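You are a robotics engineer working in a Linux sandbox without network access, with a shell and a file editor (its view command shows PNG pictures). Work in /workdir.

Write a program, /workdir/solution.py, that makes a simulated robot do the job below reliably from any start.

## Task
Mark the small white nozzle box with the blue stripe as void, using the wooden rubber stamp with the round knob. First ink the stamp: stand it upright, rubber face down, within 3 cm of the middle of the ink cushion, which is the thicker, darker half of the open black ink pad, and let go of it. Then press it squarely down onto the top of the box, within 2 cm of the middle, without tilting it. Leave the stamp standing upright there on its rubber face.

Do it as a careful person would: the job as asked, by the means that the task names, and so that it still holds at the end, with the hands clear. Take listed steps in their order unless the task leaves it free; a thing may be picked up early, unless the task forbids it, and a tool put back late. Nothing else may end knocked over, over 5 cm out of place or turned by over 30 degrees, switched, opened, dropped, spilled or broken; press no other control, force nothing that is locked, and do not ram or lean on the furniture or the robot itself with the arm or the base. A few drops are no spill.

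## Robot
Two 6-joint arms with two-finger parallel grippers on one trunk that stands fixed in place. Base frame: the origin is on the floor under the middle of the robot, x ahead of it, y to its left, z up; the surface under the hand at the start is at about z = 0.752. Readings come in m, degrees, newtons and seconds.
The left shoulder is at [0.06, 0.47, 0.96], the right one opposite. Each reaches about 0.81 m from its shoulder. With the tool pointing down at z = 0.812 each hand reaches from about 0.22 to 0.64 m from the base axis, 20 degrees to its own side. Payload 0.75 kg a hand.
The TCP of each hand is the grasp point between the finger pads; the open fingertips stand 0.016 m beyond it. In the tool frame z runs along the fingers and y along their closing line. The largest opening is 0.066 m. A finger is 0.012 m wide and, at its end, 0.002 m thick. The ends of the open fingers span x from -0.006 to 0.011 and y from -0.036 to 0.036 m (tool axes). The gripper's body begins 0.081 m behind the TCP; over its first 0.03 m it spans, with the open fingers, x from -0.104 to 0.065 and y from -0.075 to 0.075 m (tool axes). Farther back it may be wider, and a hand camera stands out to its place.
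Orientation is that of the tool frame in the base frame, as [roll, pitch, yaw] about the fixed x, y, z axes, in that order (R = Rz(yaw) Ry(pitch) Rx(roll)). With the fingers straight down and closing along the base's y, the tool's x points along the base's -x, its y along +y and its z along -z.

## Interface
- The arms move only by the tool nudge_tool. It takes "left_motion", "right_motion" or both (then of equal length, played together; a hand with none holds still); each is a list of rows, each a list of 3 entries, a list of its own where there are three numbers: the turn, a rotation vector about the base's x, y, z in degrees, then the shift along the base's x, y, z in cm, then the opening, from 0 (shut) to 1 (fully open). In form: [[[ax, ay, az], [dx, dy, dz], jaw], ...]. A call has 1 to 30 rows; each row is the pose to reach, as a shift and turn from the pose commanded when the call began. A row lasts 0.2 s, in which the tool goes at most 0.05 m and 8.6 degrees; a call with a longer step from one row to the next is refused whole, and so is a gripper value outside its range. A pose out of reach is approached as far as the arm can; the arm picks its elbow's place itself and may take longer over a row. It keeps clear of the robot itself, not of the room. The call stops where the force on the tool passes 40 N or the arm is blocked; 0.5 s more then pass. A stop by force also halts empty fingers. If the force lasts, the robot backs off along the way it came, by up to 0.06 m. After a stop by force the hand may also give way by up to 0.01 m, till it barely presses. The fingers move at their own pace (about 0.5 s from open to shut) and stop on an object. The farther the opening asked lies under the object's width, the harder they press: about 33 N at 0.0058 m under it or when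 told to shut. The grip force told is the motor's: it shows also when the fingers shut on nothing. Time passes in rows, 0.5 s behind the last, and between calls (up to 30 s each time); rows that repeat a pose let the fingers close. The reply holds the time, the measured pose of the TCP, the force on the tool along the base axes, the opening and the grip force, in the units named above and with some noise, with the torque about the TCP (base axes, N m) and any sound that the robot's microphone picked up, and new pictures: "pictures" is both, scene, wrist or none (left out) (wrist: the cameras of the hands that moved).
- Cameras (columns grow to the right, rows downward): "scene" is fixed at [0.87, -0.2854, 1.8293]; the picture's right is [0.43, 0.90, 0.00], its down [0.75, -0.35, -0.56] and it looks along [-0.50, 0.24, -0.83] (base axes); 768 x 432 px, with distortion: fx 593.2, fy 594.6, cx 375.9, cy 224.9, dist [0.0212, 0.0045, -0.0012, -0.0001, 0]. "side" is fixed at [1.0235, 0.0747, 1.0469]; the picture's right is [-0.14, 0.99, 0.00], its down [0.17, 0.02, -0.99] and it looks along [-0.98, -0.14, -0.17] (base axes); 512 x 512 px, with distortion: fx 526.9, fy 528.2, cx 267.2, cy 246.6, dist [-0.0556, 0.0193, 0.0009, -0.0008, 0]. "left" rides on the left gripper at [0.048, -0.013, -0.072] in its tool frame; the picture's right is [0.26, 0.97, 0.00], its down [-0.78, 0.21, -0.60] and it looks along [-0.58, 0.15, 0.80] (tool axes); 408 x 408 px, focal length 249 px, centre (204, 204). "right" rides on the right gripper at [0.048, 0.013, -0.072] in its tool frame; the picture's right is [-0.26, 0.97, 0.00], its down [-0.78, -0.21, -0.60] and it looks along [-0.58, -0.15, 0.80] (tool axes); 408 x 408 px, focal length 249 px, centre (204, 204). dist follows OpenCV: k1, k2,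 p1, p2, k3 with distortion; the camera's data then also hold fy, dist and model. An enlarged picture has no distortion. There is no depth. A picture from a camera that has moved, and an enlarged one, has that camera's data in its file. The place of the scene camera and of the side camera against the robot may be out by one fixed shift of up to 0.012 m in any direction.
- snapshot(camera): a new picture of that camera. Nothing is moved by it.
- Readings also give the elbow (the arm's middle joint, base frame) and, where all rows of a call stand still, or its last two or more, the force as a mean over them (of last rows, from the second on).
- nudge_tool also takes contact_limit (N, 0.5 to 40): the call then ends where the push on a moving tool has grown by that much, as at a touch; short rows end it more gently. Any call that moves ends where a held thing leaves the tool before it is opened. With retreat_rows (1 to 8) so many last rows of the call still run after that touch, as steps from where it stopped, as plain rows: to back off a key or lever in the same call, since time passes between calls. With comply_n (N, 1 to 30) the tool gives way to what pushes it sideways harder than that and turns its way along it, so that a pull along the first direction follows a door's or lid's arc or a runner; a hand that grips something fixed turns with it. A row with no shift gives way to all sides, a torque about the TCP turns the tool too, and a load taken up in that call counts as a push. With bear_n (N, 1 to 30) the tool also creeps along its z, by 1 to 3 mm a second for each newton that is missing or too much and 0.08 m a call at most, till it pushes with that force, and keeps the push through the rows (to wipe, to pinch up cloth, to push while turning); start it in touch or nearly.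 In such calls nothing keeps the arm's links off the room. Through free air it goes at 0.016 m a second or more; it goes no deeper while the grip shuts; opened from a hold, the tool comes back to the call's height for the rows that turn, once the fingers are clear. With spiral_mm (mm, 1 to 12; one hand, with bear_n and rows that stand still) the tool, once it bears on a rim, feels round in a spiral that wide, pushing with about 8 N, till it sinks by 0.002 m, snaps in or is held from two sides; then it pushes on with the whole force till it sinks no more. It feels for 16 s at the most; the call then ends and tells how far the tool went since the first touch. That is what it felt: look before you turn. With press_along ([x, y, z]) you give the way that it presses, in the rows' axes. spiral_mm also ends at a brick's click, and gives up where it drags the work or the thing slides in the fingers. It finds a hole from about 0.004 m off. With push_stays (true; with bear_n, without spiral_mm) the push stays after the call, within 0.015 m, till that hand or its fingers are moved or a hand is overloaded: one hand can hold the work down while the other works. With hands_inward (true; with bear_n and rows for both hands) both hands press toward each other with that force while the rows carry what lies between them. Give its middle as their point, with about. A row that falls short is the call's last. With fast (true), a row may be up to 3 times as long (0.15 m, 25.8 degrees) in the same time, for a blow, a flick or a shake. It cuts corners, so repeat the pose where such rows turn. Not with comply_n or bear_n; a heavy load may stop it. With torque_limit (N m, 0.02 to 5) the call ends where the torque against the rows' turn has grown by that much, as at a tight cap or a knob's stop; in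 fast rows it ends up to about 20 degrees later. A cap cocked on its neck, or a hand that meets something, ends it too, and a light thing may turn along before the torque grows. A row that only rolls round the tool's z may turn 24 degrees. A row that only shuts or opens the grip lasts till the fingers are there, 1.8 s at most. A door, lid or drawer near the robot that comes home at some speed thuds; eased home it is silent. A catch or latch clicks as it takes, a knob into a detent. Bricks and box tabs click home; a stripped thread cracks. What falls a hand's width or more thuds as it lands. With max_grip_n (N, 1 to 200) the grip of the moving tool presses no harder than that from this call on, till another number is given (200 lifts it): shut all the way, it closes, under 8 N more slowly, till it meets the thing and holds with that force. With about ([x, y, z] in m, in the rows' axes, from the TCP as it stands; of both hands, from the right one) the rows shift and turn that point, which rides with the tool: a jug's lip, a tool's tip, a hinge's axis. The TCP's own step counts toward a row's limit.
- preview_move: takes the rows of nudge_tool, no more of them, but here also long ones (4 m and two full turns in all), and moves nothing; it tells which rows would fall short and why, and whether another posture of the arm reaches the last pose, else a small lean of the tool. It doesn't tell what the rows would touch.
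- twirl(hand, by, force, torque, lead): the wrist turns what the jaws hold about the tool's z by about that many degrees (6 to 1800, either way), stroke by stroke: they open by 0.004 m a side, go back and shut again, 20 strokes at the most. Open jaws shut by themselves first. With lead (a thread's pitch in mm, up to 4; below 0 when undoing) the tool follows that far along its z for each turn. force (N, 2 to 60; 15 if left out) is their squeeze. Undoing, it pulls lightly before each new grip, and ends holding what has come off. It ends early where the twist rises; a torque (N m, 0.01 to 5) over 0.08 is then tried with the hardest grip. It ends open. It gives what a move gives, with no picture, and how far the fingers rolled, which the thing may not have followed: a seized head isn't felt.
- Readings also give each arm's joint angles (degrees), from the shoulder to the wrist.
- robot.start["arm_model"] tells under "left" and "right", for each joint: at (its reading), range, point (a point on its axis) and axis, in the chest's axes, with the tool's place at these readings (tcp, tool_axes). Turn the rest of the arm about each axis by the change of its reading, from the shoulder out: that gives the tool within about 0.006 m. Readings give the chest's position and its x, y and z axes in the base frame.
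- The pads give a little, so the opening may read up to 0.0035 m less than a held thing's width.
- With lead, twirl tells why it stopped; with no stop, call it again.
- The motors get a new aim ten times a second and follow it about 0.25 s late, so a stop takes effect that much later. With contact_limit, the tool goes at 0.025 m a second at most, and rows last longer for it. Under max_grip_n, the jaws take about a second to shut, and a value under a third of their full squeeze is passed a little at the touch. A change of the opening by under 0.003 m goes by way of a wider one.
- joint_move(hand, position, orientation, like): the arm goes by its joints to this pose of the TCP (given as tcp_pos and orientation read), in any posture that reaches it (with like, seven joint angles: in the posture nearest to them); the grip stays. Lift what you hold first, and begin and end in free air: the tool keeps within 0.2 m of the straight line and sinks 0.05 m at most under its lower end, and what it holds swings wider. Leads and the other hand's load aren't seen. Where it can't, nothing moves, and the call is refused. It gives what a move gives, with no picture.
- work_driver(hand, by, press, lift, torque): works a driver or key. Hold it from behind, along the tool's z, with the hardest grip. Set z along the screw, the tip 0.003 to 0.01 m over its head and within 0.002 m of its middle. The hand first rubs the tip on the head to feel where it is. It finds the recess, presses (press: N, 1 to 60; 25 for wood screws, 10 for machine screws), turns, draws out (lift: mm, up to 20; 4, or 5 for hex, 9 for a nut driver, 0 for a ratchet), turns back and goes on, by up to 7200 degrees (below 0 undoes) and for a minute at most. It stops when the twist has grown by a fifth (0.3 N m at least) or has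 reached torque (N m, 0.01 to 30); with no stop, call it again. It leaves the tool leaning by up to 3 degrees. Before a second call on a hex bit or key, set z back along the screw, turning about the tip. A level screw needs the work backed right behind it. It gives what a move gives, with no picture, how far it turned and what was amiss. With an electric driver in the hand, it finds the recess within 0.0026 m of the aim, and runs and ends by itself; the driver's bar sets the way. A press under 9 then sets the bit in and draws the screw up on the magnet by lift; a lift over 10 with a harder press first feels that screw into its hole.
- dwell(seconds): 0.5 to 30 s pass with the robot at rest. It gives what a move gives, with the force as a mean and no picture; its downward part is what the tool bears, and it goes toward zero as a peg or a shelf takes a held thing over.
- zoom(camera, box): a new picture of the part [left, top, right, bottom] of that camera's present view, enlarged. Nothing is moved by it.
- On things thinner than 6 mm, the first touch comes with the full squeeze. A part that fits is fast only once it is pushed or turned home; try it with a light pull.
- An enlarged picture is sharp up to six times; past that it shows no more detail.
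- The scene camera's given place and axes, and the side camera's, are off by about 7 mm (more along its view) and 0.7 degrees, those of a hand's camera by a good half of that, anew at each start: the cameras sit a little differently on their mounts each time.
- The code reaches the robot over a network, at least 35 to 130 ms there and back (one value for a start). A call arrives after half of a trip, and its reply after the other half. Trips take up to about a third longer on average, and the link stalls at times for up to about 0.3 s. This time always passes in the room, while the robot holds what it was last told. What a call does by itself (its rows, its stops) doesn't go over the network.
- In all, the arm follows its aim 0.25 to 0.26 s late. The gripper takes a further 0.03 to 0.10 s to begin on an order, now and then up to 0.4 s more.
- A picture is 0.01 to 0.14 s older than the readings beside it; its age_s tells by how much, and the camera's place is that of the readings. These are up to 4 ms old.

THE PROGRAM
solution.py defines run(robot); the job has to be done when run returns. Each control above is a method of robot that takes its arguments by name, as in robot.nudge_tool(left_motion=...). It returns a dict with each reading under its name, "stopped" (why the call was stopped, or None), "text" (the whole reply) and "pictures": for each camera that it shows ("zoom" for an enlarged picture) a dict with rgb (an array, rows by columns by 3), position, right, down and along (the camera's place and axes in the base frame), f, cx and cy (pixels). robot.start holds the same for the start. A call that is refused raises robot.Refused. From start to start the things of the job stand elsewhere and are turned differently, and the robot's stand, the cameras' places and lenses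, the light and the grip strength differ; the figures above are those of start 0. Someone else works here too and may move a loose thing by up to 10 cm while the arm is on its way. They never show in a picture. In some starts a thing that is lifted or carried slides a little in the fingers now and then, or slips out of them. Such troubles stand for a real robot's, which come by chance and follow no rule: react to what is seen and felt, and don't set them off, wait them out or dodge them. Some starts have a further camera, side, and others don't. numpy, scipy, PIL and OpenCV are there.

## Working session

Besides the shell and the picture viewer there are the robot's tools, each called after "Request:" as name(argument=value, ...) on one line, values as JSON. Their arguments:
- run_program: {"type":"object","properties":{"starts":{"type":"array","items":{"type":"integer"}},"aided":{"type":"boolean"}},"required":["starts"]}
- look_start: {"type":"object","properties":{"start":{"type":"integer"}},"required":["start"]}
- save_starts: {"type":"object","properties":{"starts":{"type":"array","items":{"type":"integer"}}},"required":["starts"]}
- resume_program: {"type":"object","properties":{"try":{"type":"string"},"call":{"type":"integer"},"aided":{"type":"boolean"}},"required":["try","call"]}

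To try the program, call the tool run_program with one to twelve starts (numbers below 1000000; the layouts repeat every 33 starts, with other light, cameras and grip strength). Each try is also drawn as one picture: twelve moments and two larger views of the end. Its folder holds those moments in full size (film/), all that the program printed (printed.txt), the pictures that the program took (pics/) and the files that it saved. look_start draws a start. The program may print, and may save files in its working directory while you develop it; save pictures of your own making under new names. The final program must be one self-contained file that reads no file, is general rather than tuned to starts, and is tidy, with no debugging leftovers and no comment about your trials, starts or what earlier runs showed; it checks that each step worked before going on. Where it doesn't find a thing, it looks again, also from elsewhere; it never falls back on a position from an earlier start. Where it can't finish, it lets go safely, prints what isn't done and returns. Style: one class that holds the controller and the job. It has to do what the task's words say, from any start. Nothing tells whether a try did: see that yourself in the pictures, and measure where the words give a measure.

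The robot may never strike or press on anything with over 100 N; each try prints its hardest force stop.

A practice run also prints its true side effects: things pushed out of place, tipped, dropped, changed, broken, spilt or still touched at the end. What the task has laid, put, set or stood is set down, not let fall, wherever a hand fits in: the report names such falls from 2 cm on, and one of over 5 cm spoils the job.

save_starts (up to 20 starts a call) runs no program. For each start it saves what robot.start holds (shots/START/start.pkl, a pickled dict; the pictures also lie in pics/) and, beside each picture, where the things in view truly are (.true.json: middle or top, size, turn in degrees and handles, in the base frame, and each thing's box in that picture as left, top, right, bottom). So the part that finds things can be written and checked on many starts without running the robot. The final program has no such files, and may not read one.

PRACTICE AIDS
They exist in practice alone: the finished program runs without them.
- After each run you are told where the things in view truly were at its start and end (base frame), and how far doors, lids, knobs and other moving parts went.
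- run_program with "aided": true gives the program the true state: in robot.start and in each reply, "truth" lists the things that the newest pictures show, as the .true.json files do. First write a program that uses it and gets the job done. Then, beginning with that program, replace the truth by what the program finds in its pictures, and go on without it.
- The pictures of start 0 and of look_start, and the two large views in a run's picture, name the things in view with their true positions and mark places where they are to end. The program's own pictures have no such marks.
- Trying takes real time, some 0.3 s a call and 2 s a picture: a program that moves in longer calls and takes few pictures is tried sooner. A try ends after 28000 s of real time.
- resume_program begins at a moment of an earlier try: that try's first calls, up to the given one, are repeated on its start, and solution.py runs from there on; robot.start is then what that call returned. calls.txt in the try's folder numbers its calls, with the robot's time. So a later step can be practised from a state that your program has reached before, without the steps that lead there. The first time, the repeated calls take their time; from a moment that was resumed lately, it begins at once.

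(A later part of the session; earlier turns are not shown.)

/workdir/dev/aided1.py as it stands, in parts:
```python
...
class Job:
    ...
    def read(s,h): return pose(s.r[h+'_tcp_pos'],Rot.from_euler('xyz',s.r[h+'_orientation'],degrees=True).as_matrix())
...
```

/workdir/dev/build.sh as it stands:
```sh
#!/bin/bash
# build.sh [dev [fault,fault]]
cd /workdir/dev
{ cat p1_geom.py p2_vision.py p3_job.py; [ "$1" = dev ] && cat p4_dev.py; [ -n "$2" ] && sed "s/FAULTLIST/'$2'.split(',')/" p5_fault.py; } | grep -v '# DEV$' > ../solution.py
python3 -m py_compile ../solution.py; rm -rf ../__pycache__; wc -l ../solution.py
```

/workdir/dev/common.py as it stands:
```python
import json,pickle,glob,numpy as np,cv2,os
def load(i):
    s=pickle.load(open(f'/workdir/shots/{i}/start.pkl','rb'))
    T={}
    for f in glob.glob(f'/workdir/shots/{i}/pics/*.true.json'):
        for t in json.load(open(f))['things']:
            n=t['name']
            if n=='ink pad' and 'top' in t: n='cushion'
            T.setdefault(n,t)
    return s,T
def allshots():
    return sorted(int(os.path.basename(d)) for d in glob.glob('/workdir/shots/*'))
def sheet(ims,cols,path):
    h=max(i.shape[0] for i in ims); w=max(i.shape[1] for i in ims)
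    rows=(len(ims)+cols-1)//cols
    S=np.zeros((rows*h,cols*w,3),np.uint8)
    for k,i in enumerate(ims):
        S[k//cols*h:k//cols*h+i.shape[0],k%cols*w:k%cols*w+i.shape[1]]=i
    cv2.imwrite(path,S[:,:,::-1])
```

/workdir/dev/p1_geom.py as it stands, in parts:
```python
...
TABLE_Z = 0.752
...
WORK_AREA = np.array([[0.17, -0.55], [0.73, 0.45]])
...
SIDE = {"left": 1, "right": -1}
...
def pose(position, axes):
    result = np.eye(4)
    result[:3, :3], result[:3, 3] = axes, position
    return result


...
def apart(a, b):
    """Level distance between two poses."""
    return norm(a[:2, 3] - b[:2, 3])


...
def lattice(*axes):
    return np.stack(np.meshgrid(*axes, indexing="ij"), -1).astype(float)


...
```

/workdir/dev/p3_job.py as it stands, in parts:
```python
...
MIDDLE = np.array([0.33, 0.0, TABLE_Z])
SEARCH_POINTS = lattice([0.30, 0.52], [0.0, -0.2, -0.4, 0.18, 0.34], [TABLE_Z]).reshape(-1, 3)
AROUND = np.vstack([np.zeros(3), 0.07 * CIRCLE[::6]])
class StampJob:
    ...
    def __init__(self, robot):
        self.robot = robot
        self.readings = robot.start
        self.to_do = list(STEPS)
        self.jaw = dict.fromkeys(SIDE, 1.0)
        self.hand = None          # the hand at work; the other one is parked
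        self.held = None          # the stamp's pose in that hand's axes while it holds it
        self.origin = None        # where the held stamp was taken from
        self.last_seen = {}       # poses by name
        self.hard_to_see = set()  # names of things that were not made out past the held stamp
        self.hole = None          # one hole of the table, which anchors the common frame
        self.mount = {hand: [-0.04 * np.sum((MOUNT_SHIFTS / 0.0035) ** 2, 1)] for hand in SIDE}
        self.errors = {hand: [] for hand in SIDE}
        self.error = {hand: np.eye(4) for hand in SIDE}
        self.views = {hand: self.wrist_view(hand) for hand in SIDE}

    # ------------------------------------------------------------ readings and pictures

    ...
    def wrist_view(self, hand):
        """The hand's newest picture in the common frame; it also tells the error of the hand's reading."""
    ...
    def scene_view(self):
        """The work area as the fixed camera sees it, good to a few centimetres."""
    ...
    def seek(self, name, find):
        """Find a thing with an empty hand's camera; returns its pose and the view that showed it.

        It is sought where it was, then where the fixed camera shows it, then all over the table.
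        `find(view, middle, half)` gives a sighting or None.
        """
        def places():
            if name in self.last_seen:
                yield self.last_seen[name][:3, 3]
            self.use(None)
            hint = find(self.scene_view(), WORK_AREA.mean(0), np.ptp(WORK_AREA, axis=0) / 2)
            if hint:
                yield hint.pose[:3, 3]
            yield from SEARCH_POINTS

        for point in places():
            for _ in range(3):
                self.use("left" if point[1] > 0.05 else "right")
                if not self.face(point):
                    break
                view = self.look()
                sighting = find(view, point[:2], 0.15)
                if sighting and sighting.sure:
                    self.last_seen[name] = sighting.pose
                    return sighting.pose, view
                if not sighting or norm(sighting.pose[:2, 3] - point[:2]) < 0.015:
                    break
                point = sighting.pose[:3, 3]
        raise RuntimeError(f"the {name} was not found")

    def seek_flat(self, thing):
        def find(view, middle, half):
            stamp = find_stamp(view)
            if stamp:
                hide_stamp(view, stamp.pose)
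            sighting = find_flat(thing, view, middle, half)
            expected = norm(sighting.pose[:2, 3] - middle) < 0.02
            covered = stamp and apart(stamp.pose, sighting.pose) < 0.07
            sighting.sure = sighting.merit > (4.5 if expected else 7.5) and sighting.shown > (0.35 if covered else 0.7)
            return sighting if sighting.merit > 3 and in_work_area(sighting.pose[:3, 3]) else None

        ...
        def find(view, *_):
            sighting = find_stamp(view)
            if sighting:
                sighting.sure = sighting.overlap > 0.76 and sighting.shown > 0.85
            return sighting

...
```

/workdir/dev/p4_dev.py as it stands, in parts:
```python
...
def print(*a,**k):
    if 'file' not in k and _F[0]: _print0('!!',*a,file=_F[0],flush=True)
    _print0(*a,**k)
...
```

View /workdir/runs/018_start990018/film.png

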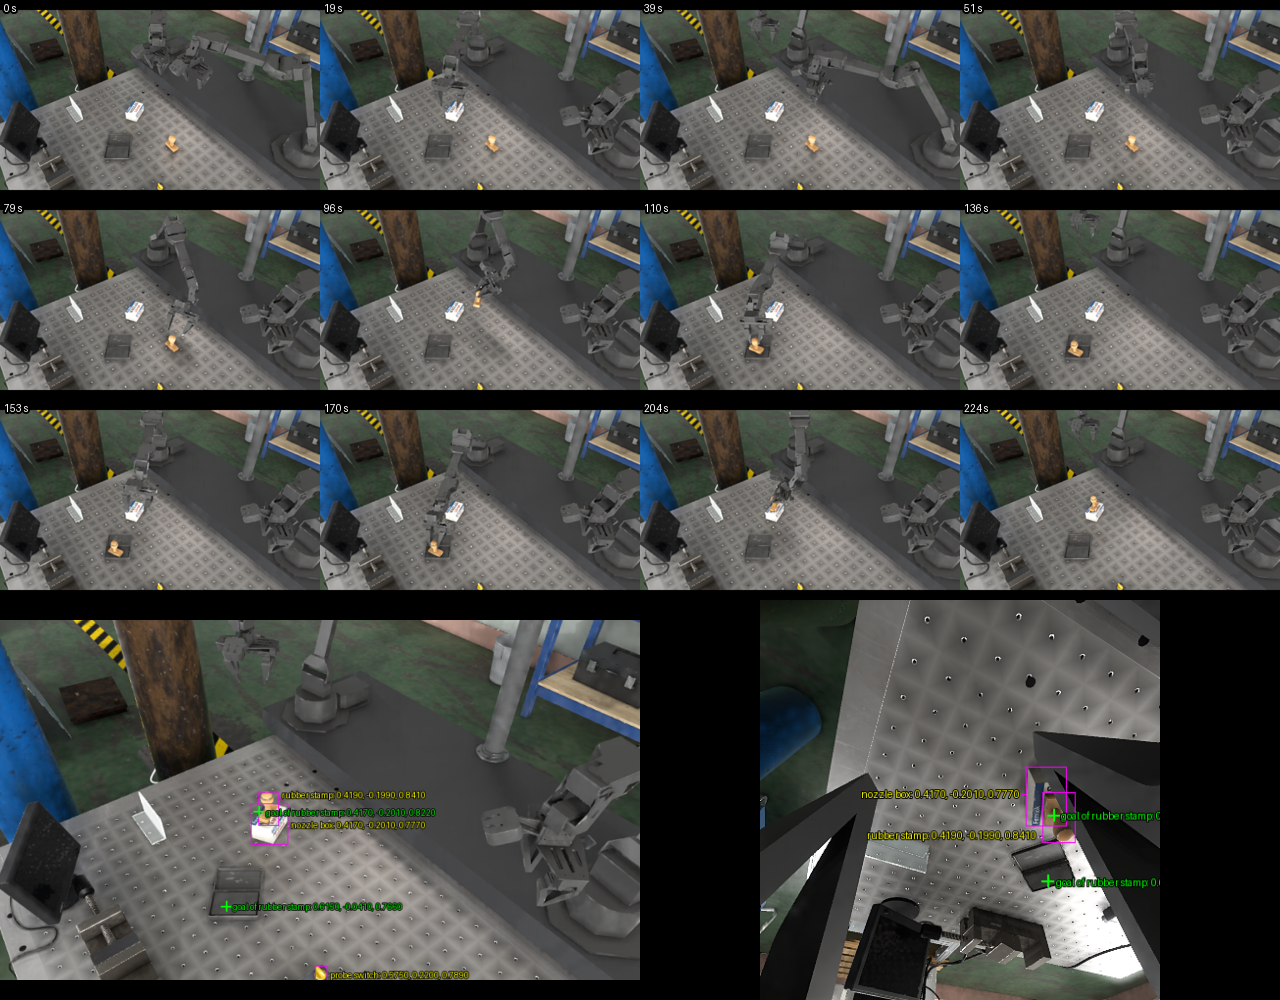

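```bash
cd /workdir; cat dev/sv.py; OMP_NUM_THREADS=1 python3 dev/sv.py 018_start9913 16,17,19 3; cut -c1-170 runs/018_start9913/trace.txt | sed -n 200,225p
```

```text
from common import *
import sys
from p2_vision import *
V=pickle.load(open(f'../runs/{sys.argv[1]}/views.pkl','rb')); ims=[]
for k in map(int,sys.argv[2].split(',')):
    v=V[k]; im=v.rgb.copy()
    cs,_=cv2.findContours(np.uint8(v.clear==0),cv2.RETR_LIST,cv2.CHAIN_APPROX_SIMPLE); cv2.drawContours(im,cs,-1,(255,0,0),1)
    cv2.putText(im,str(k),(5,15),0,0.5,(255,255,0),1); ims.append(im)
sheet(ims,int(sys.argv[3]) if len(sys.argv)>3 else 3,'s1.png')
SEEK_FLAT nozzle box
  #86 t204.8 r n5 d[-42,-27,1] -> [354,-114,975] F[15,17,2] w66.0 g0   
  #87 t205.5 r n1 d[0,0,0] -> [354,-114,975] F[14,17,3] w66.0 g0   
    view33 r grid 94 err [-7,10,-2] [3,-1,1]
    find_stamp [384,-84,767] y109 t0.2 ov0.91 sh1.00 (0.8s)
    find_flat box h0.15 [366,-86,802] y110 t0.0 m4.5 sh0.58 (0.5s)
  #88 t211.3 r n17 d[-47,-316,78] -> [310,-428,1066] F[14,4,4] w66.0 g0   
  #89 zoom {'camera': 'scene', 'box': [125, 93, 768, 432]}
    view34 scene (435, 768, 3)
    find_stamp [371,-76,752] y109 t0.2 ov0.89 sh1.00 (1.3s)
    find_flat box h0.50 [375,-98,802] y110 t0.0 m7.1 sh0.53 (1.7s)
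  #90 t218.2 r n16 d[51,300,-103] -> [355,-135,962] F[-10,-14,-2] w66.0 g0   
  #91 t218.9 r n1 d[0,0,0] -> [355,-135,962] F[-10,-12,-3] w66.0 g0   
    view35 r grid 89 err [-6,10,-3] [3,-1,1]
    find_stamp [384,-84,766] y109 t0.3 ov0.91 sh1.00 (1.1s)
    find_flat box h0.15 [366,-89,802] y110 t0.0 m3.6 sh0.58 (0.5s)
  #92 t223.5 r n9 d[-69,124,1] -> [288,-8,963] F[-12,-26,-7] w66.0 g0   
  #93 t224.3 r n1 d[0,0,0] -> [288,-8,963] F[-13,-25,-7] w66.0 g0   
    view36 r grid 72 err [-9,10,-5] [3,0,1]
    find_stamp [384,-83,767] y110 t0.1 ov0.92 sh1.00 (1.4s)
    find_flat box h0.15 [381,-150,802] y-165 t0.0 m3.0 sh0.11 (0.9s)
  #94 t230.3 r n12 d[22,-212,1] -> [311,-217,962] F[10,12,1] w66.0 g0   
  #95 t231.0 r n1 d[0,0,0] -> [311,-218,961] F[11,11,2] w66.0 g0   
    view37 r grid 84 err [-7,10,2] [2,-2,1]
    find_stamp [391,-75,755] y110 t0.1 ov0.88 sh1.00 (1.7s)
    find_flat box h0.15 [357,-102,802] y110 t0.0 m4.3 sh0.57 (0.8s)Traceback (most recent call last):
  File "/workdir/dev/sv.py", line 4, in <module>
    V=pickle.load(open(f'../runs/{sys.argv[1]}/views.pkl','rb')); ims=[]
                  ~~~~^^^^^^^^^^^^^^^^^^^^^^^^^^^^^^^^^^^^^^^^^
FileNotFoundError: [Errno 2] No such file or directory: '../runs/018_start9913/views.pkl'
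```

```bash
cd /workdir/dev; OMP_NUM_THREADS=1 python3 sv.py 018_start9913 16,17,19,37 2; cut -c1-170 ../runs/018_start9913/trace.txt | sed -n 225,245p
```

```text
    find_flat box h0.15 [357,-102,802] y110 t0.0 m4.3 sh0.57 (0.8s)
  #96 t236.4 r n8 d[33,85,-4] -> [345,-135,963] F[-11,-14,-5] w66.0 g0   
  #97 t237.1 r n1 d[0,0,0] -> [345,-135,963] F[-11,-14,-4] w66.0 g0   
    view38 r grid 87 err [-6,10,-2] [3,-1,1]
    find_stamp [384,-84,766] y109 t0.1 ov0.90 sh1.00 (1.6s)
    find_flat box h0.15 [366,-87,802] y110 t0.0 m4.3 sh0.57 (0.7s)
  #98 t241.9 r n6 d[-59,-55,-1] -> [286,-185,956] F[11,15,-1] w66.0 g0   
  #99 t242.7 r n1 d[0,0,0] -> [286,-185,956] F[10,12,-2] w66.0 g0   
    view39 r grid 98 err [-7,10,-4] [3,-1,1]
    find_stamp [385,-84,766] y109 t0.2 ov0.89 sh1.00 (1.0s)
    find_flat box h0.15 [357,-95,802] y110 t0.0 m2.7 sh0.56 (0.5s)
  #100 t247.5 r n12 d[1,-225,8] -> [287,-412,971] F[13,5,1] w66.0 g0   
  #101 t248.3 r n1 d[0,0,0] -> [286,-412,971] F[11,5,1] w66.0 g0   
    view40 r grid 76 err [-2,6,-3] [1,-2,1]
    find_stamp None (0.0s)
    find_flat box h0.15 [207,-268,802] y-90 t0.0 m5.1 sh0.15 (0.8s)
  #102 t252.5 r n12 d[-77,178,-8] -> [208,-238,964] F[-7,-12,-4] w66.0 g0   
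  #103 t253.3 r n1 d[0,0,0] -> [208,-238,964] F[-7,-12,-3] w66.0 g0   
    view41 r grid 80 err [-8,10,-5] [3,-1,1]
    find_stamp [385,-83,765] y110 t0.1 ov0.88 sh1.00 (0.9s)
    find_flat box h0.15 [207,-271,802] y-90 t0.0 m17.8 sh1.00 (0.5s)
```

View /workdir/dev/s1.png

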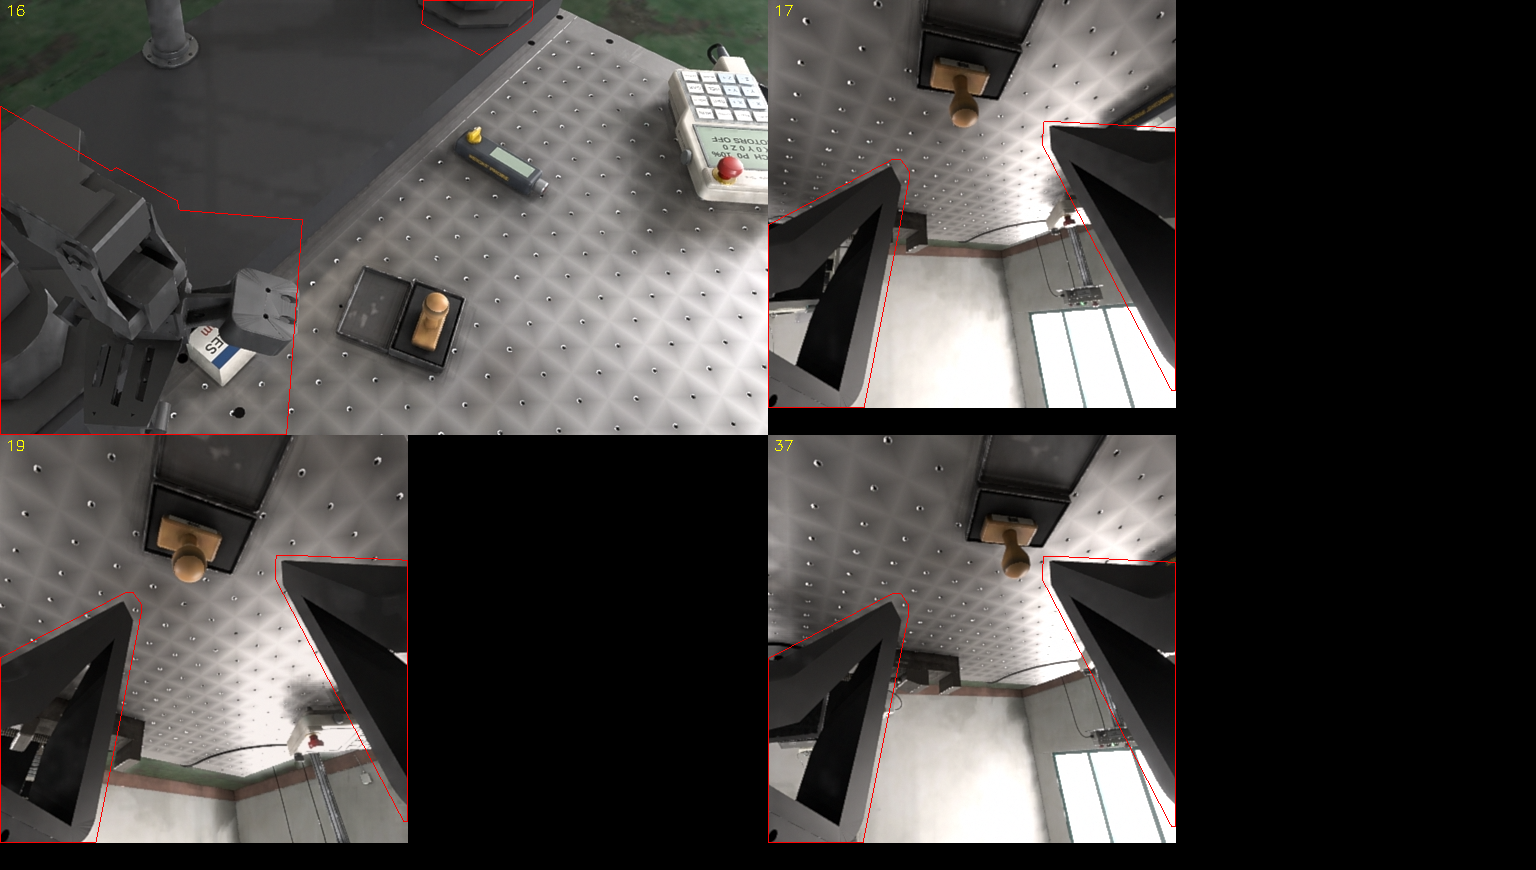

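```bash
cd /workdir; python3 - <<'E'
import glob,re,numpy as np
rows=[]
for f in sorted(glob.glob('runs/01[1-8]*/trace.txt')):
    L=open(f).read().split('\n'); S=[]
    for l in L:
        m=re.search(r'find_flat (\w+) h([\d.]+) \[(-?\d+),(-?\d+),\d+\] y(\S+) \S+ m(\S+) sh([\d.]+)',l)
        if m: S.append((m[1],float(m[2]),np.array([int(m[3]),int(m[4])]),float(m[6]),float(m[7])))
    for n in('ion','box'):
        T=[s for s in S if s[0]==n and s[1]<.4]
        if not T: continue
        ref=max(T,key=lambda s:s[3])[2]
        for s in S:
            if s[0]==n and s[1] in(.15,.5): rows.append((n,s[1],np.linalg.norm(s[2]-ref)<(15 if s[1]<.4 else 40),s[3],s[4],f[5:20]))
for n in('ion','box'):
  for h in(.15,.5):
    print(n,h,'true ',sorted([(r[3],r[4]) for r in rows if r[:3]==(n,h,True)])[:14],len([r for r in rows if r[:3]==(n,h,True)]))
    print(n,h,'false',sorted([(r[3],r[4]) for r in rows if r[:3]==(n,h,False)])[::-1][:10])
E
python3 - <<'E'
import json,glob,numpy as np
for k in range(20):
    j=json.load(open(glob.glob(f'/workdir/shots/{k}/pics/*scene.json')[0])); print(k,np.round(j['position'],2),end='; ')
E
```

```text
ion 0.15 true  [(7.8, 1.0), (8.5, 1.0), (13.0, 0.35), (13.0, 0.37), (13.1, 0.35), (13.1, 0.37), (13.2, 0.35), (13.2, 0.35), (13.3, 0.32), (13.3, 0.35), (13.7, 0.63), (16.0, 1.0), (16.2, 0.94), (18.4, 1.0)] 102
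ion 0.15 false [(5.8, 0.99), (5.7, 1.0), (5.7, 1.0), (5.7, 0.99), (5.4, 0.99), (5.3, 0.99), (5.3, 0.99), (4.9, 0.99), (4.7, 0.19), (4.6, 0.15)]
ion 0.5 true  [(15.3, 1.0), (17.5, 1.0), (17.6, 1.0), (17.9, 1.0), (18.4, 1.0), (19.2, 1.0), (19.2, 1.0), (19.4, 1.0), (19.4, 1.0), (19.4, 1.0), (21.0, 1.0), (21.0, 1.0), (21.2, 1.0), (21.2, 1.0)] 27
ion 0.5 false [(3.4, 1.0), (1.7, 0.0), (1.7, 0.0), (1.7, 0.0), (1.7, 0.0), (1.7, 0.0), (1.7, 0.0), (1.7, 0.0), (1.7, 0.0)]
box 0.15 true  [(5.1, 0.15), (5.8, 0.57), (12.7, 1.0), (12.7, 1.0), (12.8, 1.0), (12.9, 1.0), (13.0, 1.0), (13.0, 1.0), (13.5, 1.0), (13.7, 1.0), (13.8, 0.93), (13.9, 1.0), (14.2, 1.0), (14.3, 1.0)] 41
box 0.15 false [(5.3, 0.52), (4.6, 0.48), (4.5, 0.58), (4.3, 0.57), (4.3, 0.57), (3.6, 0.58), (3.3, 0.48), (3.0, 0.11), (2.7, 0.56)]
box 0.5 true  [(14.6, 1.0), (15.0, 1.0), (15.0, 1.0), (15.1, 1.0), (15.1, 1.0), (15.1, 1.0), (15.1, 1.0), (15.8, 1.0), (16.4, 1.0), (16.5, 1.0), (16.5, 1.0), (16.8, 1.0), (16.9, 1.0), (17.1, 1.0)] 26
box 0.5 false [(14.2, 1.0), (7.1, 0.53), (6.2, 0.51)]
0 [ 0.87 -0.29  1.83]; 1 [ 0.72 -0.36  1.52]; 2 [ 0.88 -0.5   1.76]; 3 [ 0.96 -0.19  1.31]; 4 [-0.17 -0.46  1.45]; 5 [ 0.82 -0.03  1.43]; 6 [1.04 0.48 1.39]; 7 [1.13 0.45 1.51]; 8 [ 0.69 -0.25  1.53]; 9 [0.9  0.11 1.46]; 10 [1.05 0.1  1.49]; 11 [-0.13 -0.49  1.31]; 12 [0.4  0.62 1.76]; 13 [ 0.8  -0.49  1.48]; 14 [0.71 0.39 1.33]; 15 [0.96 0.5  1.57]; 16 [0.52 0.43 1.52]; 17 [0.93 0.05 1.4 ]; 18 [ 0.68 -0.45  1.51]; 19 [-0.16 -0.34  1.54]; 
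```

```bash
cd /workdir; grep -h "find_flat box h0.50.*m14.2" runs/01*/trace.txt | cut -c1-150; python3 - <<'E'
p='dev/p3_job.py'; s=open(p).read()
def rep(a,b):
    global s
    assert s.count(a)==1,(a,s.count(a)); s=s.replace(a,b)
rep('''            hint = find(self.scene_view(), WORK_AREA.mean(0), np.ptp(WORK_AREA, axis=0) / 2)
            if hint:
                yield hint.pose[:3, 3]
''','''            hints = [find(view, WORK_AREA.mean(0), np.ptp(WORK_AREA, axis=0) / 2)
                     for view in (self.scene_view(), self.first_overview)]
            for hint in sorted(filter(None, hints), key=lambda hint: not hint.sure):
                yield hint.pose[:3, 3]
''')
rep('''        It is sought where it was, then where the fixed camera shows it, then all over the table.
''','''        It is sought where it was, then where the fixed camera shows it or showed it before the
        arms were parked, then all over the table.
''')
rep('''        self.views = {hand: self.wrist_view(hand) for hand in SIDE}
''','''        self.views = {hand: self.wrist_view(hand) for hand in SIDE}
        self.first_overview = self.scene_view()
''')
rep('''            covered = stamp and apart(stamp.pose, sighting.pose) < 0.07
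            sighting.sure = sighting.merit > (4.5 if expected else 7.5) and sighting.shown > (0.35 if covered else 0.7)
''','''            covered = stamp and apart(stamp.pose, sighting.pose) < 0.07 and stamp.pose[2, 3] > thing.top - 0.025
            sighting.sure = sighting.merit > (6 if expected else 7.5) and sighting.shown > (0.3 if covered else 0.7)
''')
rep("lattice([0.30, 0.52], [0.0, -0.2, -0.4, 0.18, 0.34], [TABLE_Z])","lattice([0.25, 0.40, 0.55], [0.0, -0.14, -0.28, -0.42, 0.14, 0.28], [TABLE_Z])")
open(p,'w').write(s)
E
dev/build.sh dev moved,late,stale
```

```text
    find_flat box h0.50 [516,-335,802] y-15 t0.0 m14.2 sh1.00 (3.1s)
1214 ../solution.py
```

Request:
run_program(starts=[199,203,206,208,213,215], aided=true)

```text
start 199: the program ran to its end; ended at 182 s after 71 calls; force stops 0; side effects: none; picture: runs/019_start199/film.png
truly, at the start (base frame, m): rubber stamp middle [0.214, -0.033, 0.791], turned -90.0 degrees; ink pad top [0.425, -0.206, 0.766], turned -3.0 degrees; nozzle box middle [0.417, -0.338, 0.777], turned -162.0 degrees; probe switch middle [0.363, 0.17, 0.789], turned to -0.0 degrees (shut 0.0, open 60.0); laser height probe middle [0.419, 0.17, 0.767], turned 0.0 degrees; ink pad middle [0.427, -0.17, 0.76], turned -3.0 degrees; pendant stop button middle [0.561, 0.321, 0.836], slid to 0.0 (shut 0.0, open 0.006); pendant enabling button middle [0.505, 0.345, 0.796], slid to -0.0 (shut 0.0, open 0.003)
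truly, at the end (base frame, m): rubber stamp middle [0.42, -0.338, 0.841], turned 20.0 degrees; ink pad top [0.425, -0.206, 0.766], turned -3.0 degrees; nozzle box middle [0.417, -0.338, 0.777], turned -162.0 degrees; CLEAR key middle [0.436, 0.501, 0.812], slid to -0.0 (shut 0.0, open 0.002); GAS key middle [0.453, 0.479, 0.812], slid to -0.0 (shut 0.0, open 0.002); HOLD key middle [0.471, 0.456, 0.812], slid to -0.0 (shut 0.0, open 0.002); HOME key middle [0.459, 0.519, 0.812], slid to -0.0 (shut 0.0, open 0.002); RUN key middle [0.488, 0.434, 0.812], slid to -0.0 (shut 0.0, open 0.002); DEL key middle [0.476, 0.497, 0.812], slid to -0.0 (shut 0.0, open 0.002); REC key middle [0.494, 0.474, 0.812], slid to -0.0 (shut 0.0, open 0.002); SPEED key middle [0.511, 0.452, 0.812], slid to -0.0 (shut 0.0, open 0.002); Z plus key middle [0.482, 0.537, 0.812], slid to -0.0 (shut 0.0, open 0.002); Y plus key middle [0.499, 0.514, 0.812], slid to -0.0 (shut 0.0, open 0.002); X plus key middle [0.517, 0.492, 0.812], slid to -0.0 (shut 0.0, open 0.002); pendant enabling button middle [0.505, 0.345, 0.796], slid to -0.0 (shut 0.0, open 0.003); RESET key middle [0.534, 0.47, 0.812], slid to -0.0 (shut 0.0, open 0.002)
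truly, parts that move: probe switch turns from 0 (shut) to 60 (open) degrees: -0 at the start, -0 to -0 on the way, -0 at the end; pendant stop button slides from 0 (shut) to 6 (open) mm: 0 at the start, 0 to 0 on the way, 0 at the end; pendant enabling button slides from 0 (shut) to 3 (open) mm: -0 at the start, -0 to -0 on the way, -0 at the end; CLEAR key slides from 0 (shut) to 2 (open) mm: -0 at the start, -0 to -0 on the way, -0 at the end; GAS key slides from 0 (shut) to 2 (open) mm: -0 at the start, -0 to -0 on the way, -0 at the end; HOLD key slides from 0 (shut) to 2 (open) mm: -0 at the start, -0 to -0 on the way, -0 at the end; HOME key slides from 0 (shut) to 2 (open) mm: -0 at the start, -0 to -0 on the way, -0 at the end; RUN key slides from 0 (shut) to 2 (open) mm: -0 at the start, -0 to -0 on the way, -0 at the end
FAULT moved 0
emulated stale by [73,46,0]
calls 71 views 28 cpu 67

start 203: the program ran to its end; ended at 192 s after 76 calls; force stops 0; side effects: none; picture: runs/019_start203/film.png
truly, at the start (base frame, m): rubber stamp middle [0.308, 0.283, 0.791], turned -90.0 degrees; ink pad top [0.284, 0.011, 0.766], turned -115.0 degrees; nozzle box middle [0.372, -0.15, 0.777], turned 18.0 degrees; ink pad middle [0.317, -0.004, 0.76], turned -115.0 degrees; probe switch middle [0.386, 0.42, 0.789], turned to -0.0 degrees (shut 0.0, open 60.0); laser height probe middle [0.442, 0.42, 0.767], turned 0.0 degrees
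truly, at the end (base frame, m): rubber stamp middle [0.377, -0.15, 0.841], turned -160.0 degrees; ink pad top [0.284, 0.011, 0.766], turned -115.0 degrees; nozzle box middle [0.372, -0.15, 0.777], turned 18.0 degrees; probe switch middle [0.386, 0.42, 0.789], turned to -0.0 degrees (shut 0.0, open 60.0); laser height probe middle [0.442, 0.42, 0.767], turned 0.0 degrees
truly, parts that move: probe switch turns from 0 (shut) to 60 (open) degrees: -0 at the start, -0 to -0 on the way, -0 at the end; pendant enabling button slides from 0 (shut) to 3 (open) mm: -0 at the start, -0 to -0 on the way, -0 at the end; pendant stop button slides from 0 (shut) to 6 (open) mm: 0 at the start, 0 to 0 on the way, 0 at the end
FAULT moved 1
emulated stale by [93,-18,0]
calls 76 views 31 cpu 57

start 206: the program ran to its end; ended at 199 s after 80 calls; force stops 0; side effects: none; picture: runs/019_start206/film.png
truly, at the start (base frame, m): rubber stamp middle [0.302, 0.257, 0.791], turned -90.0 degrees; ink pad top [0.35, 0.038, 0.766], turned -105.0 degrees; nozzle box middle [0.461, -0.122, 0.777], turned -157.0 degrees; probe switch middle [0.44, 0.331, 0.789], turned to -0.0 degrees (shut 0.0, open 60.0); ink pad middle [0.385, 0.029, 0.76], turned -105.0 degrees; laser height probe middle [0.496, 0.331, 0.767], turned 0.0 degrees; pendant stop button middle [0.561, 0.421, 0.836], slid to 0.0 (shut 0.0, open 0.006); pendant enabling button middle [0.505, 0.445, 0.796], slid to -0.0 (shut 0.0, open 0.003); RUN key middle [0.489, 0.534, 0.812], slid to -0.0 (shut 0.0, open 0.002); HOLD key middle [0.471, 0.556, 0.812], slid to -0.0 (shut 0.0, open 0.002); SPEED key middle [0.511, 0.552, 0.812], slid to -0.0 (shut 0.0, open 0.002); GAS key middle [0.453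, 0.579, 0.812], slid to -0.0 (shut 0.0, open 0.002); REC key middle [0.494, 0.574, 0.812], slid to -0.0 (shut 0.0, open 0.002); teach pendant middle [0.506, 0.588, 0.785], turned -142.0 degrees
truly, at the end (base frame, m): rubber stamp middle [0.463, -0.119, 0.841], turned -145.0 degrees; ink pad top [0.35, 0.038, 0.766], turned -105.0 degrees; nozzle box middle [0.461, -0.122, 0.777], turned -157.0 degrees; probe switch middle [0.44, 0.331, 0.789], turned to -0.0 degrees (shut 0.0, open 60.0); HOLD key middle [0.471, 0.556, 0.812], slid to -0.0 (shut 0.0, open 0.002); RUN key middle [0.489, 0.534, 0.812], slid to -0.0 (shut 0.0, open 0.002); GAS key middle [0.453, 0.579, 0.812], slid to -0.0 (shut 0.0, open 0.002); pendant enabling button middle [0.505, 0.445, 0.796], slid to -0.0 (shut 0.0, open 0.003); CLEAR key middle [0.436, 0.601, 0.812], slid to -0.0 (shut 0.0, open 0.002); pendant stop button middle [0.561, 0.421, 0.836], slid to 0.0 (shut 0.0, open 0.006); REC key middle [0.494, 0.574, 0.812], slid to -0.0 (shut 0.0, open 0.002); SPEED key middle [0.511, 0.552, 0.812], slid to -0.0 (shut 0.0, open 0.002); DEL key middle [0.476, 0.597, 0.812], slid to -0.0 (shut 0.0, open 0.002); HOME key middle [0.459, 0.619, 0.812], slid to -0.0 (shut 0.0, open 0.002); laser height probe middle [0.496, 0.331, 0.767], turned 0.0 degrees; X plus key middle [0.517, 0.592, 0.812], slid to -0.0 (shut 0.0, open 0.002)
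truly, parts that move: probe switch turns from 0 (shut) to 60 (open) degrees: -0 at the start, -0 to -0 on the way, -0 at the end; pendant stop button slides from 0 (shut) to 6 (open) mm: 0 at the start, 0 to 0 on the way, 0 at the end; pendant enabling button slides from 0 (shut) to 3 (open) mm: -0 at the start, -0 to -0 on the way, -0 at the end; RUN key slides from 0 (shut) to 2 (open) mm: -0 at the start, -0 to -0 on the way, -0 at the end; HOLD key slides from 0 (shut) to 2 (open) mm: -0 at the start, -0 to -0 on the way, -0 at the end; SPEED key slides from 0 (shut) to 2 (open) mm: -0 at the start, -0 to -0 on the way, -0 at the end; GAS key slides from 0 (shut) to 2 (open) mm: -0 at the start, -0 to -0 on the way, -0 at the end; REC key slides from 0 (shut) to 2 (open) mm: -0 at the start, -0 to -0 on the way, -0 at the end
FAULT late 1
emulated stale by [29,-37,0]
calls 80 views 32 cpu 56

start 208: the program ran to its end; ended at 208 s after 85 calls; force stops 0; side effects: none; picture: runs/019_start208/film.png
truly, at the start (base frame, m): rubber stamp middle [0.536, -0.032, 0.791], turned -90.0 degrees; ink pad top [0.346, -0.24, 0.766], turned -76.0 degrees; nozzle box middle [0.269, -0.356, 0.777], turned 162.0 degrees; GAS key middle [0.453, 0.579, 0.812], slid to -0.0 (shut 0.0, open 0.002); CLEAR key middle [0.436, 0.601, 0.812], slid to -0.0 (shut 0.0, open 0.002); HOLD key middle [0.471, 0.556, 0.812], slid to -0.0 (shut 0.0, open 0.002); DEL key middle [0.476, 0.597, 0.812], slid to -0.0 (shut 0.0, open 0.002); HOME key middle [0.459, 0.619, 0.812], slid to -0.0 (shut 0.0, open 0.002); RUN key middle [0.488, 0.534, 0.812], slid to -0.0 (shut 0.0, open 0.002); REC key middle [0.494, 0.574, 0.812], slid to -0.0 (shut 0.0, open 0.002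); SPEED key middle [0.511, 0.552, 0.812], slid to -0.0 (shut 0.0, open 0.002); Y plus key middle [0.499, 0.615, 0.812], slid to -0.0 (shut 0.0, open 0.002); Z plus key middle [0.481, 0.637, 0.812], slid to -0.0 (shut 0.0, open 0.002); X plus key middle [0.517, 0.592, 0.812], slid to -0.0 (shut 0.0, open 0.002); RESET key middle [0.534, 0.57, 0.812], slid to -0.0 (shut 0.0, open 0.002); Y minus key middle [0.522, 0.632, 0.812], slid to -0.0 (shut 0.0, open 0.002)
truly, at the end (base frame, m): rubber stamp middle [0.279, -0.349, 0.841], turned -20.0 degrees; ink pad top [0.346, -0.24, 0.766], turned -76.0 degrees; nozzle box middle [0.269, -0.356, 0.777], turned 163.0 degrees; HOLD key middle [0.471, 0.556, 0.812], slid to -0.0 (shut 0.0, open 0.002); RUN key middle [0.488, 0.534, 0.812], slid to -0.0 (shut 0.0, open 0.002); GAS key middle [0.453, 0.579, 0.812], slid to -0.0 (shut 0.0, open 0.002); pendant enabling button middle [0.505, 0.445, 0.796], slid to -0.0 (shut 0.0, open 0.003); CLEAR key middle [0.436, 0.601, 0.812], slid to -0.0 (shut 0.0, open 0.002); pendant stop button middle [0.56, 0.421, 0.836], slid to 0.0 (shut 0.0, open 0.006); ink pad middle [0.381, -0.231, 0.76], turned -76.0 degrees; REC key middle [0.494, 0.574, 0.812], slid to -0.0 (shut 0.0, open 0.002); SPEED key middle [0.511, 0.552, 0.812], slid to -0.0 (shut 0.0, open 0.002); DEL key middle [0.476, 0.597, 0.812], slid to -0.0 (shut 0.0, open 0.002); HOME key middle [0.459, 0.619, 0.812], slid to -0.0 (shut 0.0, open 0.002); X plus key middle [0.517, 0.592, 0.812], slid to -0.0 (shut 0.0, open 0.002); RESET key middle [0.534, 0.57, 0.812], slid to -0.0 (shut 0.0, open 0.002)
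truly, parts that move: GAS key slides from 0 (shut) to 2 (open) mm: -0 at the start, -0 to -0 on the way, -0 at the end; CLEAR key slides from 0 (shut) to 2 (open) mm: -0 at the start, -0 to -0 on the way, -0 at the end; HOLD key slides from 0 (shut) to 2 (open) mm: -0 at the start, -0 to -0 on the way, -0 at the end; DEL key slides from 0 (shut) to 2 (open) mm: -0 at the start, -0 to -0 on the way, -0 at the end; HOME key slides from 0 (shut) to 2 (open) mm: -0 at the start, -0 to -0 on the way, -0 at the end; RUN key slides from 0 (shut) to 2 (open) mm: -0 at the start, -0 to -0 on the way, -0 at the end; REC key slides from 0 (shut) to 2 (open) mm: -0 at the start, -0 to -0 on the way, -0 at the end; SPEED key slides from 0 (shut) to 2 (open) mm: -0 at the start, -0 to -0 on the way, -0 at the end
FAULT late 0
emulated stale by [23,-61,0]
calls 85 views 32 cpu 70

start 213: the program ran to its end; ended at 212 s after 84 calls; force stops 0; side effects: none; picture: runs/019_start213/film.png
truly, at the start (base frame, m): rubber stamp middle [0.466, 0.088, 0.791], turned -90.0 degrees; ink pad top [0.341, -0.116, 0.766], turned -47.0 degrees; nozzle box middle [0.335, -0.358, 0.777], turned 62.0 degrees; probe switch middle [0.44, 0.163, 0.789], turned to -0.0 degrees (shut 0.0, open 60.0); ink pad middle [0.368, -0.091, 0.76], turned -47.0 degrees; laser height probe middle [0.496, 0.163, 0.767], turned 0.0 degrees; clear spatter guard middle [0.667, -0.35, 0.787], turned -90.0 degrees
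truly, at the end (base frame, m): rubber stamp middle [0.339, -0.358, 0.841], turned -119.0 degrees; ink pad top [0.341, -0.116, 0.766], turned -47.0 degrees; nozzle box middle [0.335, -0.358, 0.777], turned 62.0 degrees; pendant stop button middle [0.561, 0.421, 0.836], slid to 0.0 (shut 0.0, open 0.006); teach pendant middle [0.506, 0.588, 0.785], turned -142.0 degrees; probe switch middle [0.44, 0.163, 0.789], turned to -0.0 degrees (shut 0.0, open 60.0); ink pad middle [0.368, -0.091, 0.76], turned -47.0 degrees; laser height probe middle [0.496, 0.163, 0.767], turned 0.0 degrees
truly, parts that move: probe switch turns from 0 (shut) to 60 (open) degrees: -0 at the start, -0 to -0 on the way, -0 at the end; pendant stop button slides from 0 (shut) to 6 (open) mm: 0 at the start, 0 to 0 on the way, 0 at the end; pendant mode switch turns from 0 (shut) to 60 (open) degrees: 0 at the start, 0 to 0 on the way, 0 at the end; pendant enabling button slides from 0 (shut) to 3 (open) mm: -0 at the start, -0 to -0 on the way, -0 at the end; SPEED key slides from 0 (shut) to 2 (open) mm: -0 at the start, -0 to -0 on the way, -0 at the end; X plus key slides from 0 (shut) to 2 (open) mm: -0 at the start, -0 to -0 on the way, -0 at the end; RESET key slides from 0 (shut) to 2 (open) mm: -0 at the start, -0 to -0 on the way, -0 at the end; X minus key slides from 0 (shut) to 2 (open) mm: -0 at the start, -0 to -0 on the way, -0 at the end
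FAULT stale 0
emulated stale by [-42,-58,0]
Setback: the stamp is no longer where it was
calls 84 views 31 cpu 60

start 215: the program ran to its end; ended at 225 s after 85 calls; force stops 0; side effects: none; picture: runs/019_start215/film.png
truly, at the start (base frame, m): rubber stamp middle [0.496, 0.025, 0.791], turned -90.0 degrees; ink pad top [0.344, -0.214, 0.766], turned 27.0 degrees; nozzle box middle [0.448, -0.418, 0.777], turned 9.0 degrees; CLEAR key middle [0.436, 0.551, 0.812], slid to -0.0 (shut 0.0, open 0.002); HOME key middle [0.459, 0.569, 0.812], slid to -0.0 (shut 0.0, open 0.002); GAS key middle [0.453, 0.529, 0.812], slid to -0.0 (shut 0.0, open 0.002); Z plus key middle [0.481, 0.587, 0.812], slid to -0.0 (shut 0.0, open 0.002); DEL key middle [0.476, 0.547, 0.812], slid to -0.0 (shut 0.0, open 0.002); Y plus key middle [0.499, 0.565, 0.812], slid to -0.0 (shut 0.0, open 0.002); HOLD key middle [0.471, 0.506, 0.812], slid to -0.0 (shut 0.0, open 0.002); Z minus key middle [0.504, 0.605, 0.812], slid to -0.0 (shut 0.0, open 0.002); REC key middle [0.494, 0.524, 0.812], slid to -0.0 (shut 0.0, open 0.002); Y minus key middle [0.522, 0.582, 0.812], slid to -0.0 (shut 0.0, open 0.002); X plus key middle [0.517, 0.542, 0.812], slid to -0.0 (shut 0.0, open 0.002); RUN key middle [0.488, 0.484, 0.812], slid to -0.0 (shut 0.0, open 0.002); SPEED key middle [0.511, 0.502, 0.812], slid to -0.0 (shut 0.0, open 0.002)
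truly, at the end (base frame, m): rubber stamp middle [0.453, -0.415, 0.841], turned 10.0 degrees; ink pad top [0.344, -0.214, 0.766], turned 27.0 degrees; nozzle box middle [0.448, -0.418, 0.777], turned 10.0 degrees; GAS key middle [0.453, 0.529, 0.812], slid to -0.0 (shut 0.0, open 0.002); CLEAR key middle [0.436, 0.551, 0.812], slid to -0.0 (shut 0.0, open 0.002); HOLD key middle [0.471, 0.506, 0.812], slid to -0.0 (shut 0.0, open 0.002); RUN key middle [0.488, 0.484, 0.812], slid to -0.0 (shut 0.0, open 0.002); DEL key middle [0.476, 0.547, 0.812], slid to -0.0 (shut 0.0, open 0.002); HOME key middle [0.459, 0.569, 0.812], slid to -0.0 (shut 0.0, open 0.002); REC key middle [0.494, 0.524, 0.812], slid to -0.0 (shut 0.0, open 0.002); SPEED key middle [0.511, 0.502, 0.812], slid to -0.0 (shut 0.0, open 0.002); pendant stop button middle [0.56, 0.371, 0.836], slid to 0.0 (shut 0.0, open 0.006); Y plus key middle [0.499, 0.565, 0.812], slid to -0.0 (shut 0.0, open 0.002); Z plus key middle [0.481, 0.587, 0.812], slid to -0.0 (shut 0.0, open 0.002); X plus key middle [0.517, 0.542, 0.812], slid to -0.0 (shut 0.0, open 0.002); RESET key middle [0.534, 0.52, 0.812], slid to -0.0 (shut 0.0, open 0.002)
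truly, parts that move: CLEAR key slides from 0 (shut) to 2 (open) mm: -0 at the start, -0 to -0 on the way, -0 at the end; HOME key slides from 0 (shut) to 2 (open) mm: -0 at the start, -0 to -0 on the way, -0 at the end; GAS key slides from 0 (shut) to 2 (open) mm: -0 at the start, -0 to -0 on the way, -0 at the end; Z plus key slides from 0 (shut) to 2 (open) mm: -0 at the start, -0 to -0 on the way, -0 at the end; DEL key slides from 0 (shut) to 2 (open) mm: -0 at the start, -0 to -0 on the way, -0 at the end; Y plus key slides from 0 (shut) to 2 (open) mm: -0 at the start, -0 to -0 on the way, -0 at the end; HOLD key slides from 0 (shut) to 2 (open) mm: -0 at the start, -0 to -0 on the way, -0 at the end; Z minus key slides from 0 (shut) to 2 (open) mm: -0 at the start, -0 to -0 on the way, -0 at the end
FAULT late 1
emulated stale by [64,43,0]
calls 85 views 33 cpu 68
```

```bash
cd /workdir; tail -48 runs/019_start208/trace.txt | cut -c1-170
```

```text
STAMP_ON nozzle box
FIND_AGAIN nozzle box
  #67 t168.7 r n12 d[-5,-75,1] -> [350,-316,927] F[13,8,-1] w27.8 g33   
  #68 t169.4 r n1 d[0,0,0] -> [350,-316,927] F[14,7,0] w27.8 g33   
    view26 r grid None err [4,-4,-5] [-4,-4,3]
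    fit_stamp [353,-321,864] y62 t3.3 ov0.90 sh0.82 TRUE [353,-316,903] y-118.0 t3 (0.3s)
    find_flat box h0.01 [270,-356,802] y160 t0.0 m11.4 sh0.84 TRUE [269,-356,777] y162.0 t0 (0.1s)
    find_flat box h0.13 [270,-356,802] y160 t0.0 m11.4 sh0.84 TRUE [269,-356,777] y162.0 t0 (0.5s)
HOVER nozzle box
  #69 t176.0 r n24 d[-82,-34,-8] -> [268,-350,923] F[13,6,-2] w27.7 g33   
  #70 t177.4 r n4 d[-1,-1,-24] -> [267,-351,907] F[3,0,7] w27.7 g32   
  #71 t178.2 r n1 d[0,0,0] -> [267,-351,906] F[2,0,7] w27.7 g33   
    view27 r grid 34 err [3,-8,-4] [-5,-3,4]
    fit_stamp [269,-361,844] y161 t1.0 ov0.89 sh0.82 TRUE [270,-355,883] y-19.0 t0 (0.2s)
    find_flat box h0.01 [267,-362,802] y165 t0.0 m10.4 sh0.46 TRUE [269,-356,777] y162.0 t0 (0.1s)
    find_flat box h0.13 [267,-362,802] y165 t0.0 m10.4 sh0.46 TRUE [269,-356,777] y162.0 t0 (0.5s)
  #72 t180.8 r n5 d[-2,-1,-30] -> [264,-352,878] F[3,0,7] w27.7 g32   
  #73 t181.6 r n1 d[0,0,0] -> [264,-352,878] F[2,-1,6] w27.7 g34   
    view28 r grid 31 err [3,-7,-4] [-4,-3,5]
    fit_stamp [266,-361,816] y161 t1.1 ov0.89 sh0.82 TRUE [267,-355,854] y-20.0 t0 (0.3s)
    find_flat box h0.01 [270,-362,802] y165 t0.0 m8.2 sh0.38 TRUE [269,-356,777] y162.0 t0 (0.1s)
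    find_flat box h0.13 [270,-362,802] y165 t0.0 m8.2 sh0.38 TRUE [269,-356,777] y162.0 t0 (0.5s)
  #74 t183.9 r n3 d[4,-1,-2] -> [264,-354,873] F[-9,-5,2] w27.7 g33   
  #75 t185.1 r n3 d[4,2,3] -> [265,-354,872] F[-4,-3,-5] w27.7 g32   
  #76 t186.2 r n3 d[3,1,3] -> [268,-352,875] F[-6,-1,-6] w27.7 g33   
  #77 t187.0 r n1 d[0,0,0] -> [268,-352,875] F[-4,-1,-6] w27.7 g33   
    view29 r grid 31 err [3,-7,-4] [-5,-3,5]
    fit_stamp [270,-361,813] y160 t0.6 ov0.89 sh0.82 TRUE [271,-354,851] y-20.0 t0 (0.3s)
    find_flat box h0.01 [270,-362,802] y165 t0.0 m8.1 sh0.36 TRUE [269,-356,777] y162.0 t0 (0.1s)
    find_flat box h0.13 [270,-362,802] y165 t0.0 m8.1 sh0.36 TRUE [269,-356,777] y162.0 t0 (0.5s)
PRESS
  #78 t191.7 r n15 d[0,0,0] -> [277,-348,864] F[-1,-1,20] w27.9 g33   {'bear_n': 12, 'press_along': [0, 0, -1]}
  #79 t192.4 r n1 d[0,0,0] -> [277,-348,864] F[-1,0,22] w27.9 g32   
    view30 r grid 27 err [2,-5,-4] [-4,-3,5]
    fit_stamp [278,-355,801] y161 t1.4 ov0.89 sh0.84 TRUE [279,-349,840] y-20.0 t0 (0.5s)
LET_GO
  #80 t195.2 r n3 d[0,0,0] -> [274,-350,859] F[4,2,6] w66.0 g0   {'max_grip_n': 200}
  #81 t196.7 r n5 d[0,-1,70] -> [269,-352,921] F[-1,1,-11] w66.0 g0   
  #82 t198.1 r n4 d[0,0,43] -> [271,-351,963] F[0,-1,-11] w66.0 g0   
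SEEK_STAMP
  #83 t201.1 r n12 d[26,22,1] -> [298,-330,969] F[-12,-5,-6] w66.0 g0   
  #84 t201.8 r n1 d[0,0,0] -> [298,-330,969] F[-12,-5,-5] w66.0 g0   
    view31 r grid 90 err [5,-9,-4] [-5,-4,3]
    find_stamp [278,-355,802] y160 t0.1 ov0.88 sh1.00 TRUE [279,-349,841] y-20.0 t0 (1.7s)
    find_flat box h0.12 [269,-361,802] y165 t0.0 m7.1 sh0.48 TRUE [269,-356,777] y163.0 t0 (1.3s)
LET_GO
  #85 t207.7 r n8 d[-4,-81,85] -> [297,-408,1047] F[0,2,-10] w66.0 g0   
!! calls 85 views 32 cpu 70
```

```bash
cd /workdir; python3 - <<'E'
import glob,re,numpy as np
R=[]
for f in sorted(glob.glob('runs/01[1-9]*/trace.txt')):
    L=open(f).read().split('\n'); prev=None; lastd=None
    for l in L:
        m=re.match(r'  #\d+ t\S+ (\w) n(\d+) d\[(.*?)\] -> \[(.*?)\] F\[(.*?)\]',l)
        if not m: continue
        p=np.array(eval(m[4])); d=np.array(eval(m[3]))
        if 'bear_n' in l and prev is not None:
            n=int(re.search(r"bear_n': (\d+)",l)[1]); sh=np.array([60,470 if m[1]=='l' else -470]); r=p[:2]-sh; rr=np.linalg.norm(r); r=r/rr; t=np.array([-r[1],r[0]])
            R.append((n,rr,lastd[2],(p-prev)[:2]@r,(p-prev)[:2]@t,(p-prev)[2],eval(m[5])[2]))
        prev=p
        if d.any(): lastd=d
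R=np.array(R)
for n in (5,6,12):
  for name,k in(('down',R[:,2]<-10),('small',R[:,2]>=-10)):
    A=R[(R[:,0]==n)&k]
    if len(A): print(n,name,len(A),'radial %.1f+-%.1f max %.1f'%(A[:,3].mean(),A[:,3].std(),abs(A[:,3]).max()),'tang sd %.1f'%A[:,4].std(),'dz %.1f+-%.1f'%(A[:,5].mean(),A[:,5].std()),'Fz %.1f min %.0f'%(A[:,6].mean(),A[:,6].min()))
print(np.round(R[R[:,0]==12][np.argsort(R[R[:,0]==12][:,1])][:,1:]).astype(int).tolist())
E
```

```text
5 down 4 radial 1.9+-1.1 max 2.8 tang sd 0.4 dz -8.2+-4.8 Fz 9.5 min 9
5 small 3 radial 6.0+-3.0 max 10.3 tang sd 0.6 dz -12.3+-1.9 Fz 10.7 min 9
6 down 20 radial 2.4+-0.7 max 3.6 tang sd 0.6 dz -12.6+-2.2 Fz 10.2 min 9
6 small 19 radial 4.6+-2.2 max 9.1 tang sd 1.0 dz -12.2+-2.7 Fz 9.8 min 5
12 down 22 radial 2.8+-1.4 max 5.4 tang sd 0.7 dz -13.6+-1.9 Fz 16.0 min 14
12 small 7 radial 4.9+-2.6 max 9.8 tang sd 0.7 dz -13.1+-1.4 Fz 17.0 min 15
[[239, -28, 2, 1, -12, 16], [239, -27, 1, 0, -13, 16], [248, -24, 1, 0, -12, 19], [249, 3, 10, -1, -11, 20], [302, -23, 3, -1, -13, 18], [331, -27, 4, -1, -12, 16], [335, -2, 1, 1, -14, 18], [364, -27, 3, 0, -12, 15], [384, -27, 1, 1, -13, 16], [385, -28, 1, 1, -14, 16], [388, -19, 1, 2, -19, 15], [389, -20, 0, 0, -17, 16], [392, -21, 3, 0, -15, 17], [396, -23, 2, 0, -15, 16], [398, -4, 6, 0, -14, 18], [399, -14, 4, -1, -11, 17], [399, -31, 3, 1, -12, 16], [403, -25, 3, -1, -13, 17], [448, -27, 3, 0, -12, 16], [449, 3, 4, -1, -14, 16], [451, -28, 3, 0, -11, 15], [451, -3, 3, 0, -15, 15], [453, -27, 3, 0, -14, 16], [460, -1, 6, 0, -12, 16], [489, -4, 5, 1, -12, 16], [514, -29, 5, 0, -15, 15], [517, -29, 5, 0, -15, 15], [535, -28, 5, 0, -14, 14], [539, -29, 4, 0, -15, 14]]
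```

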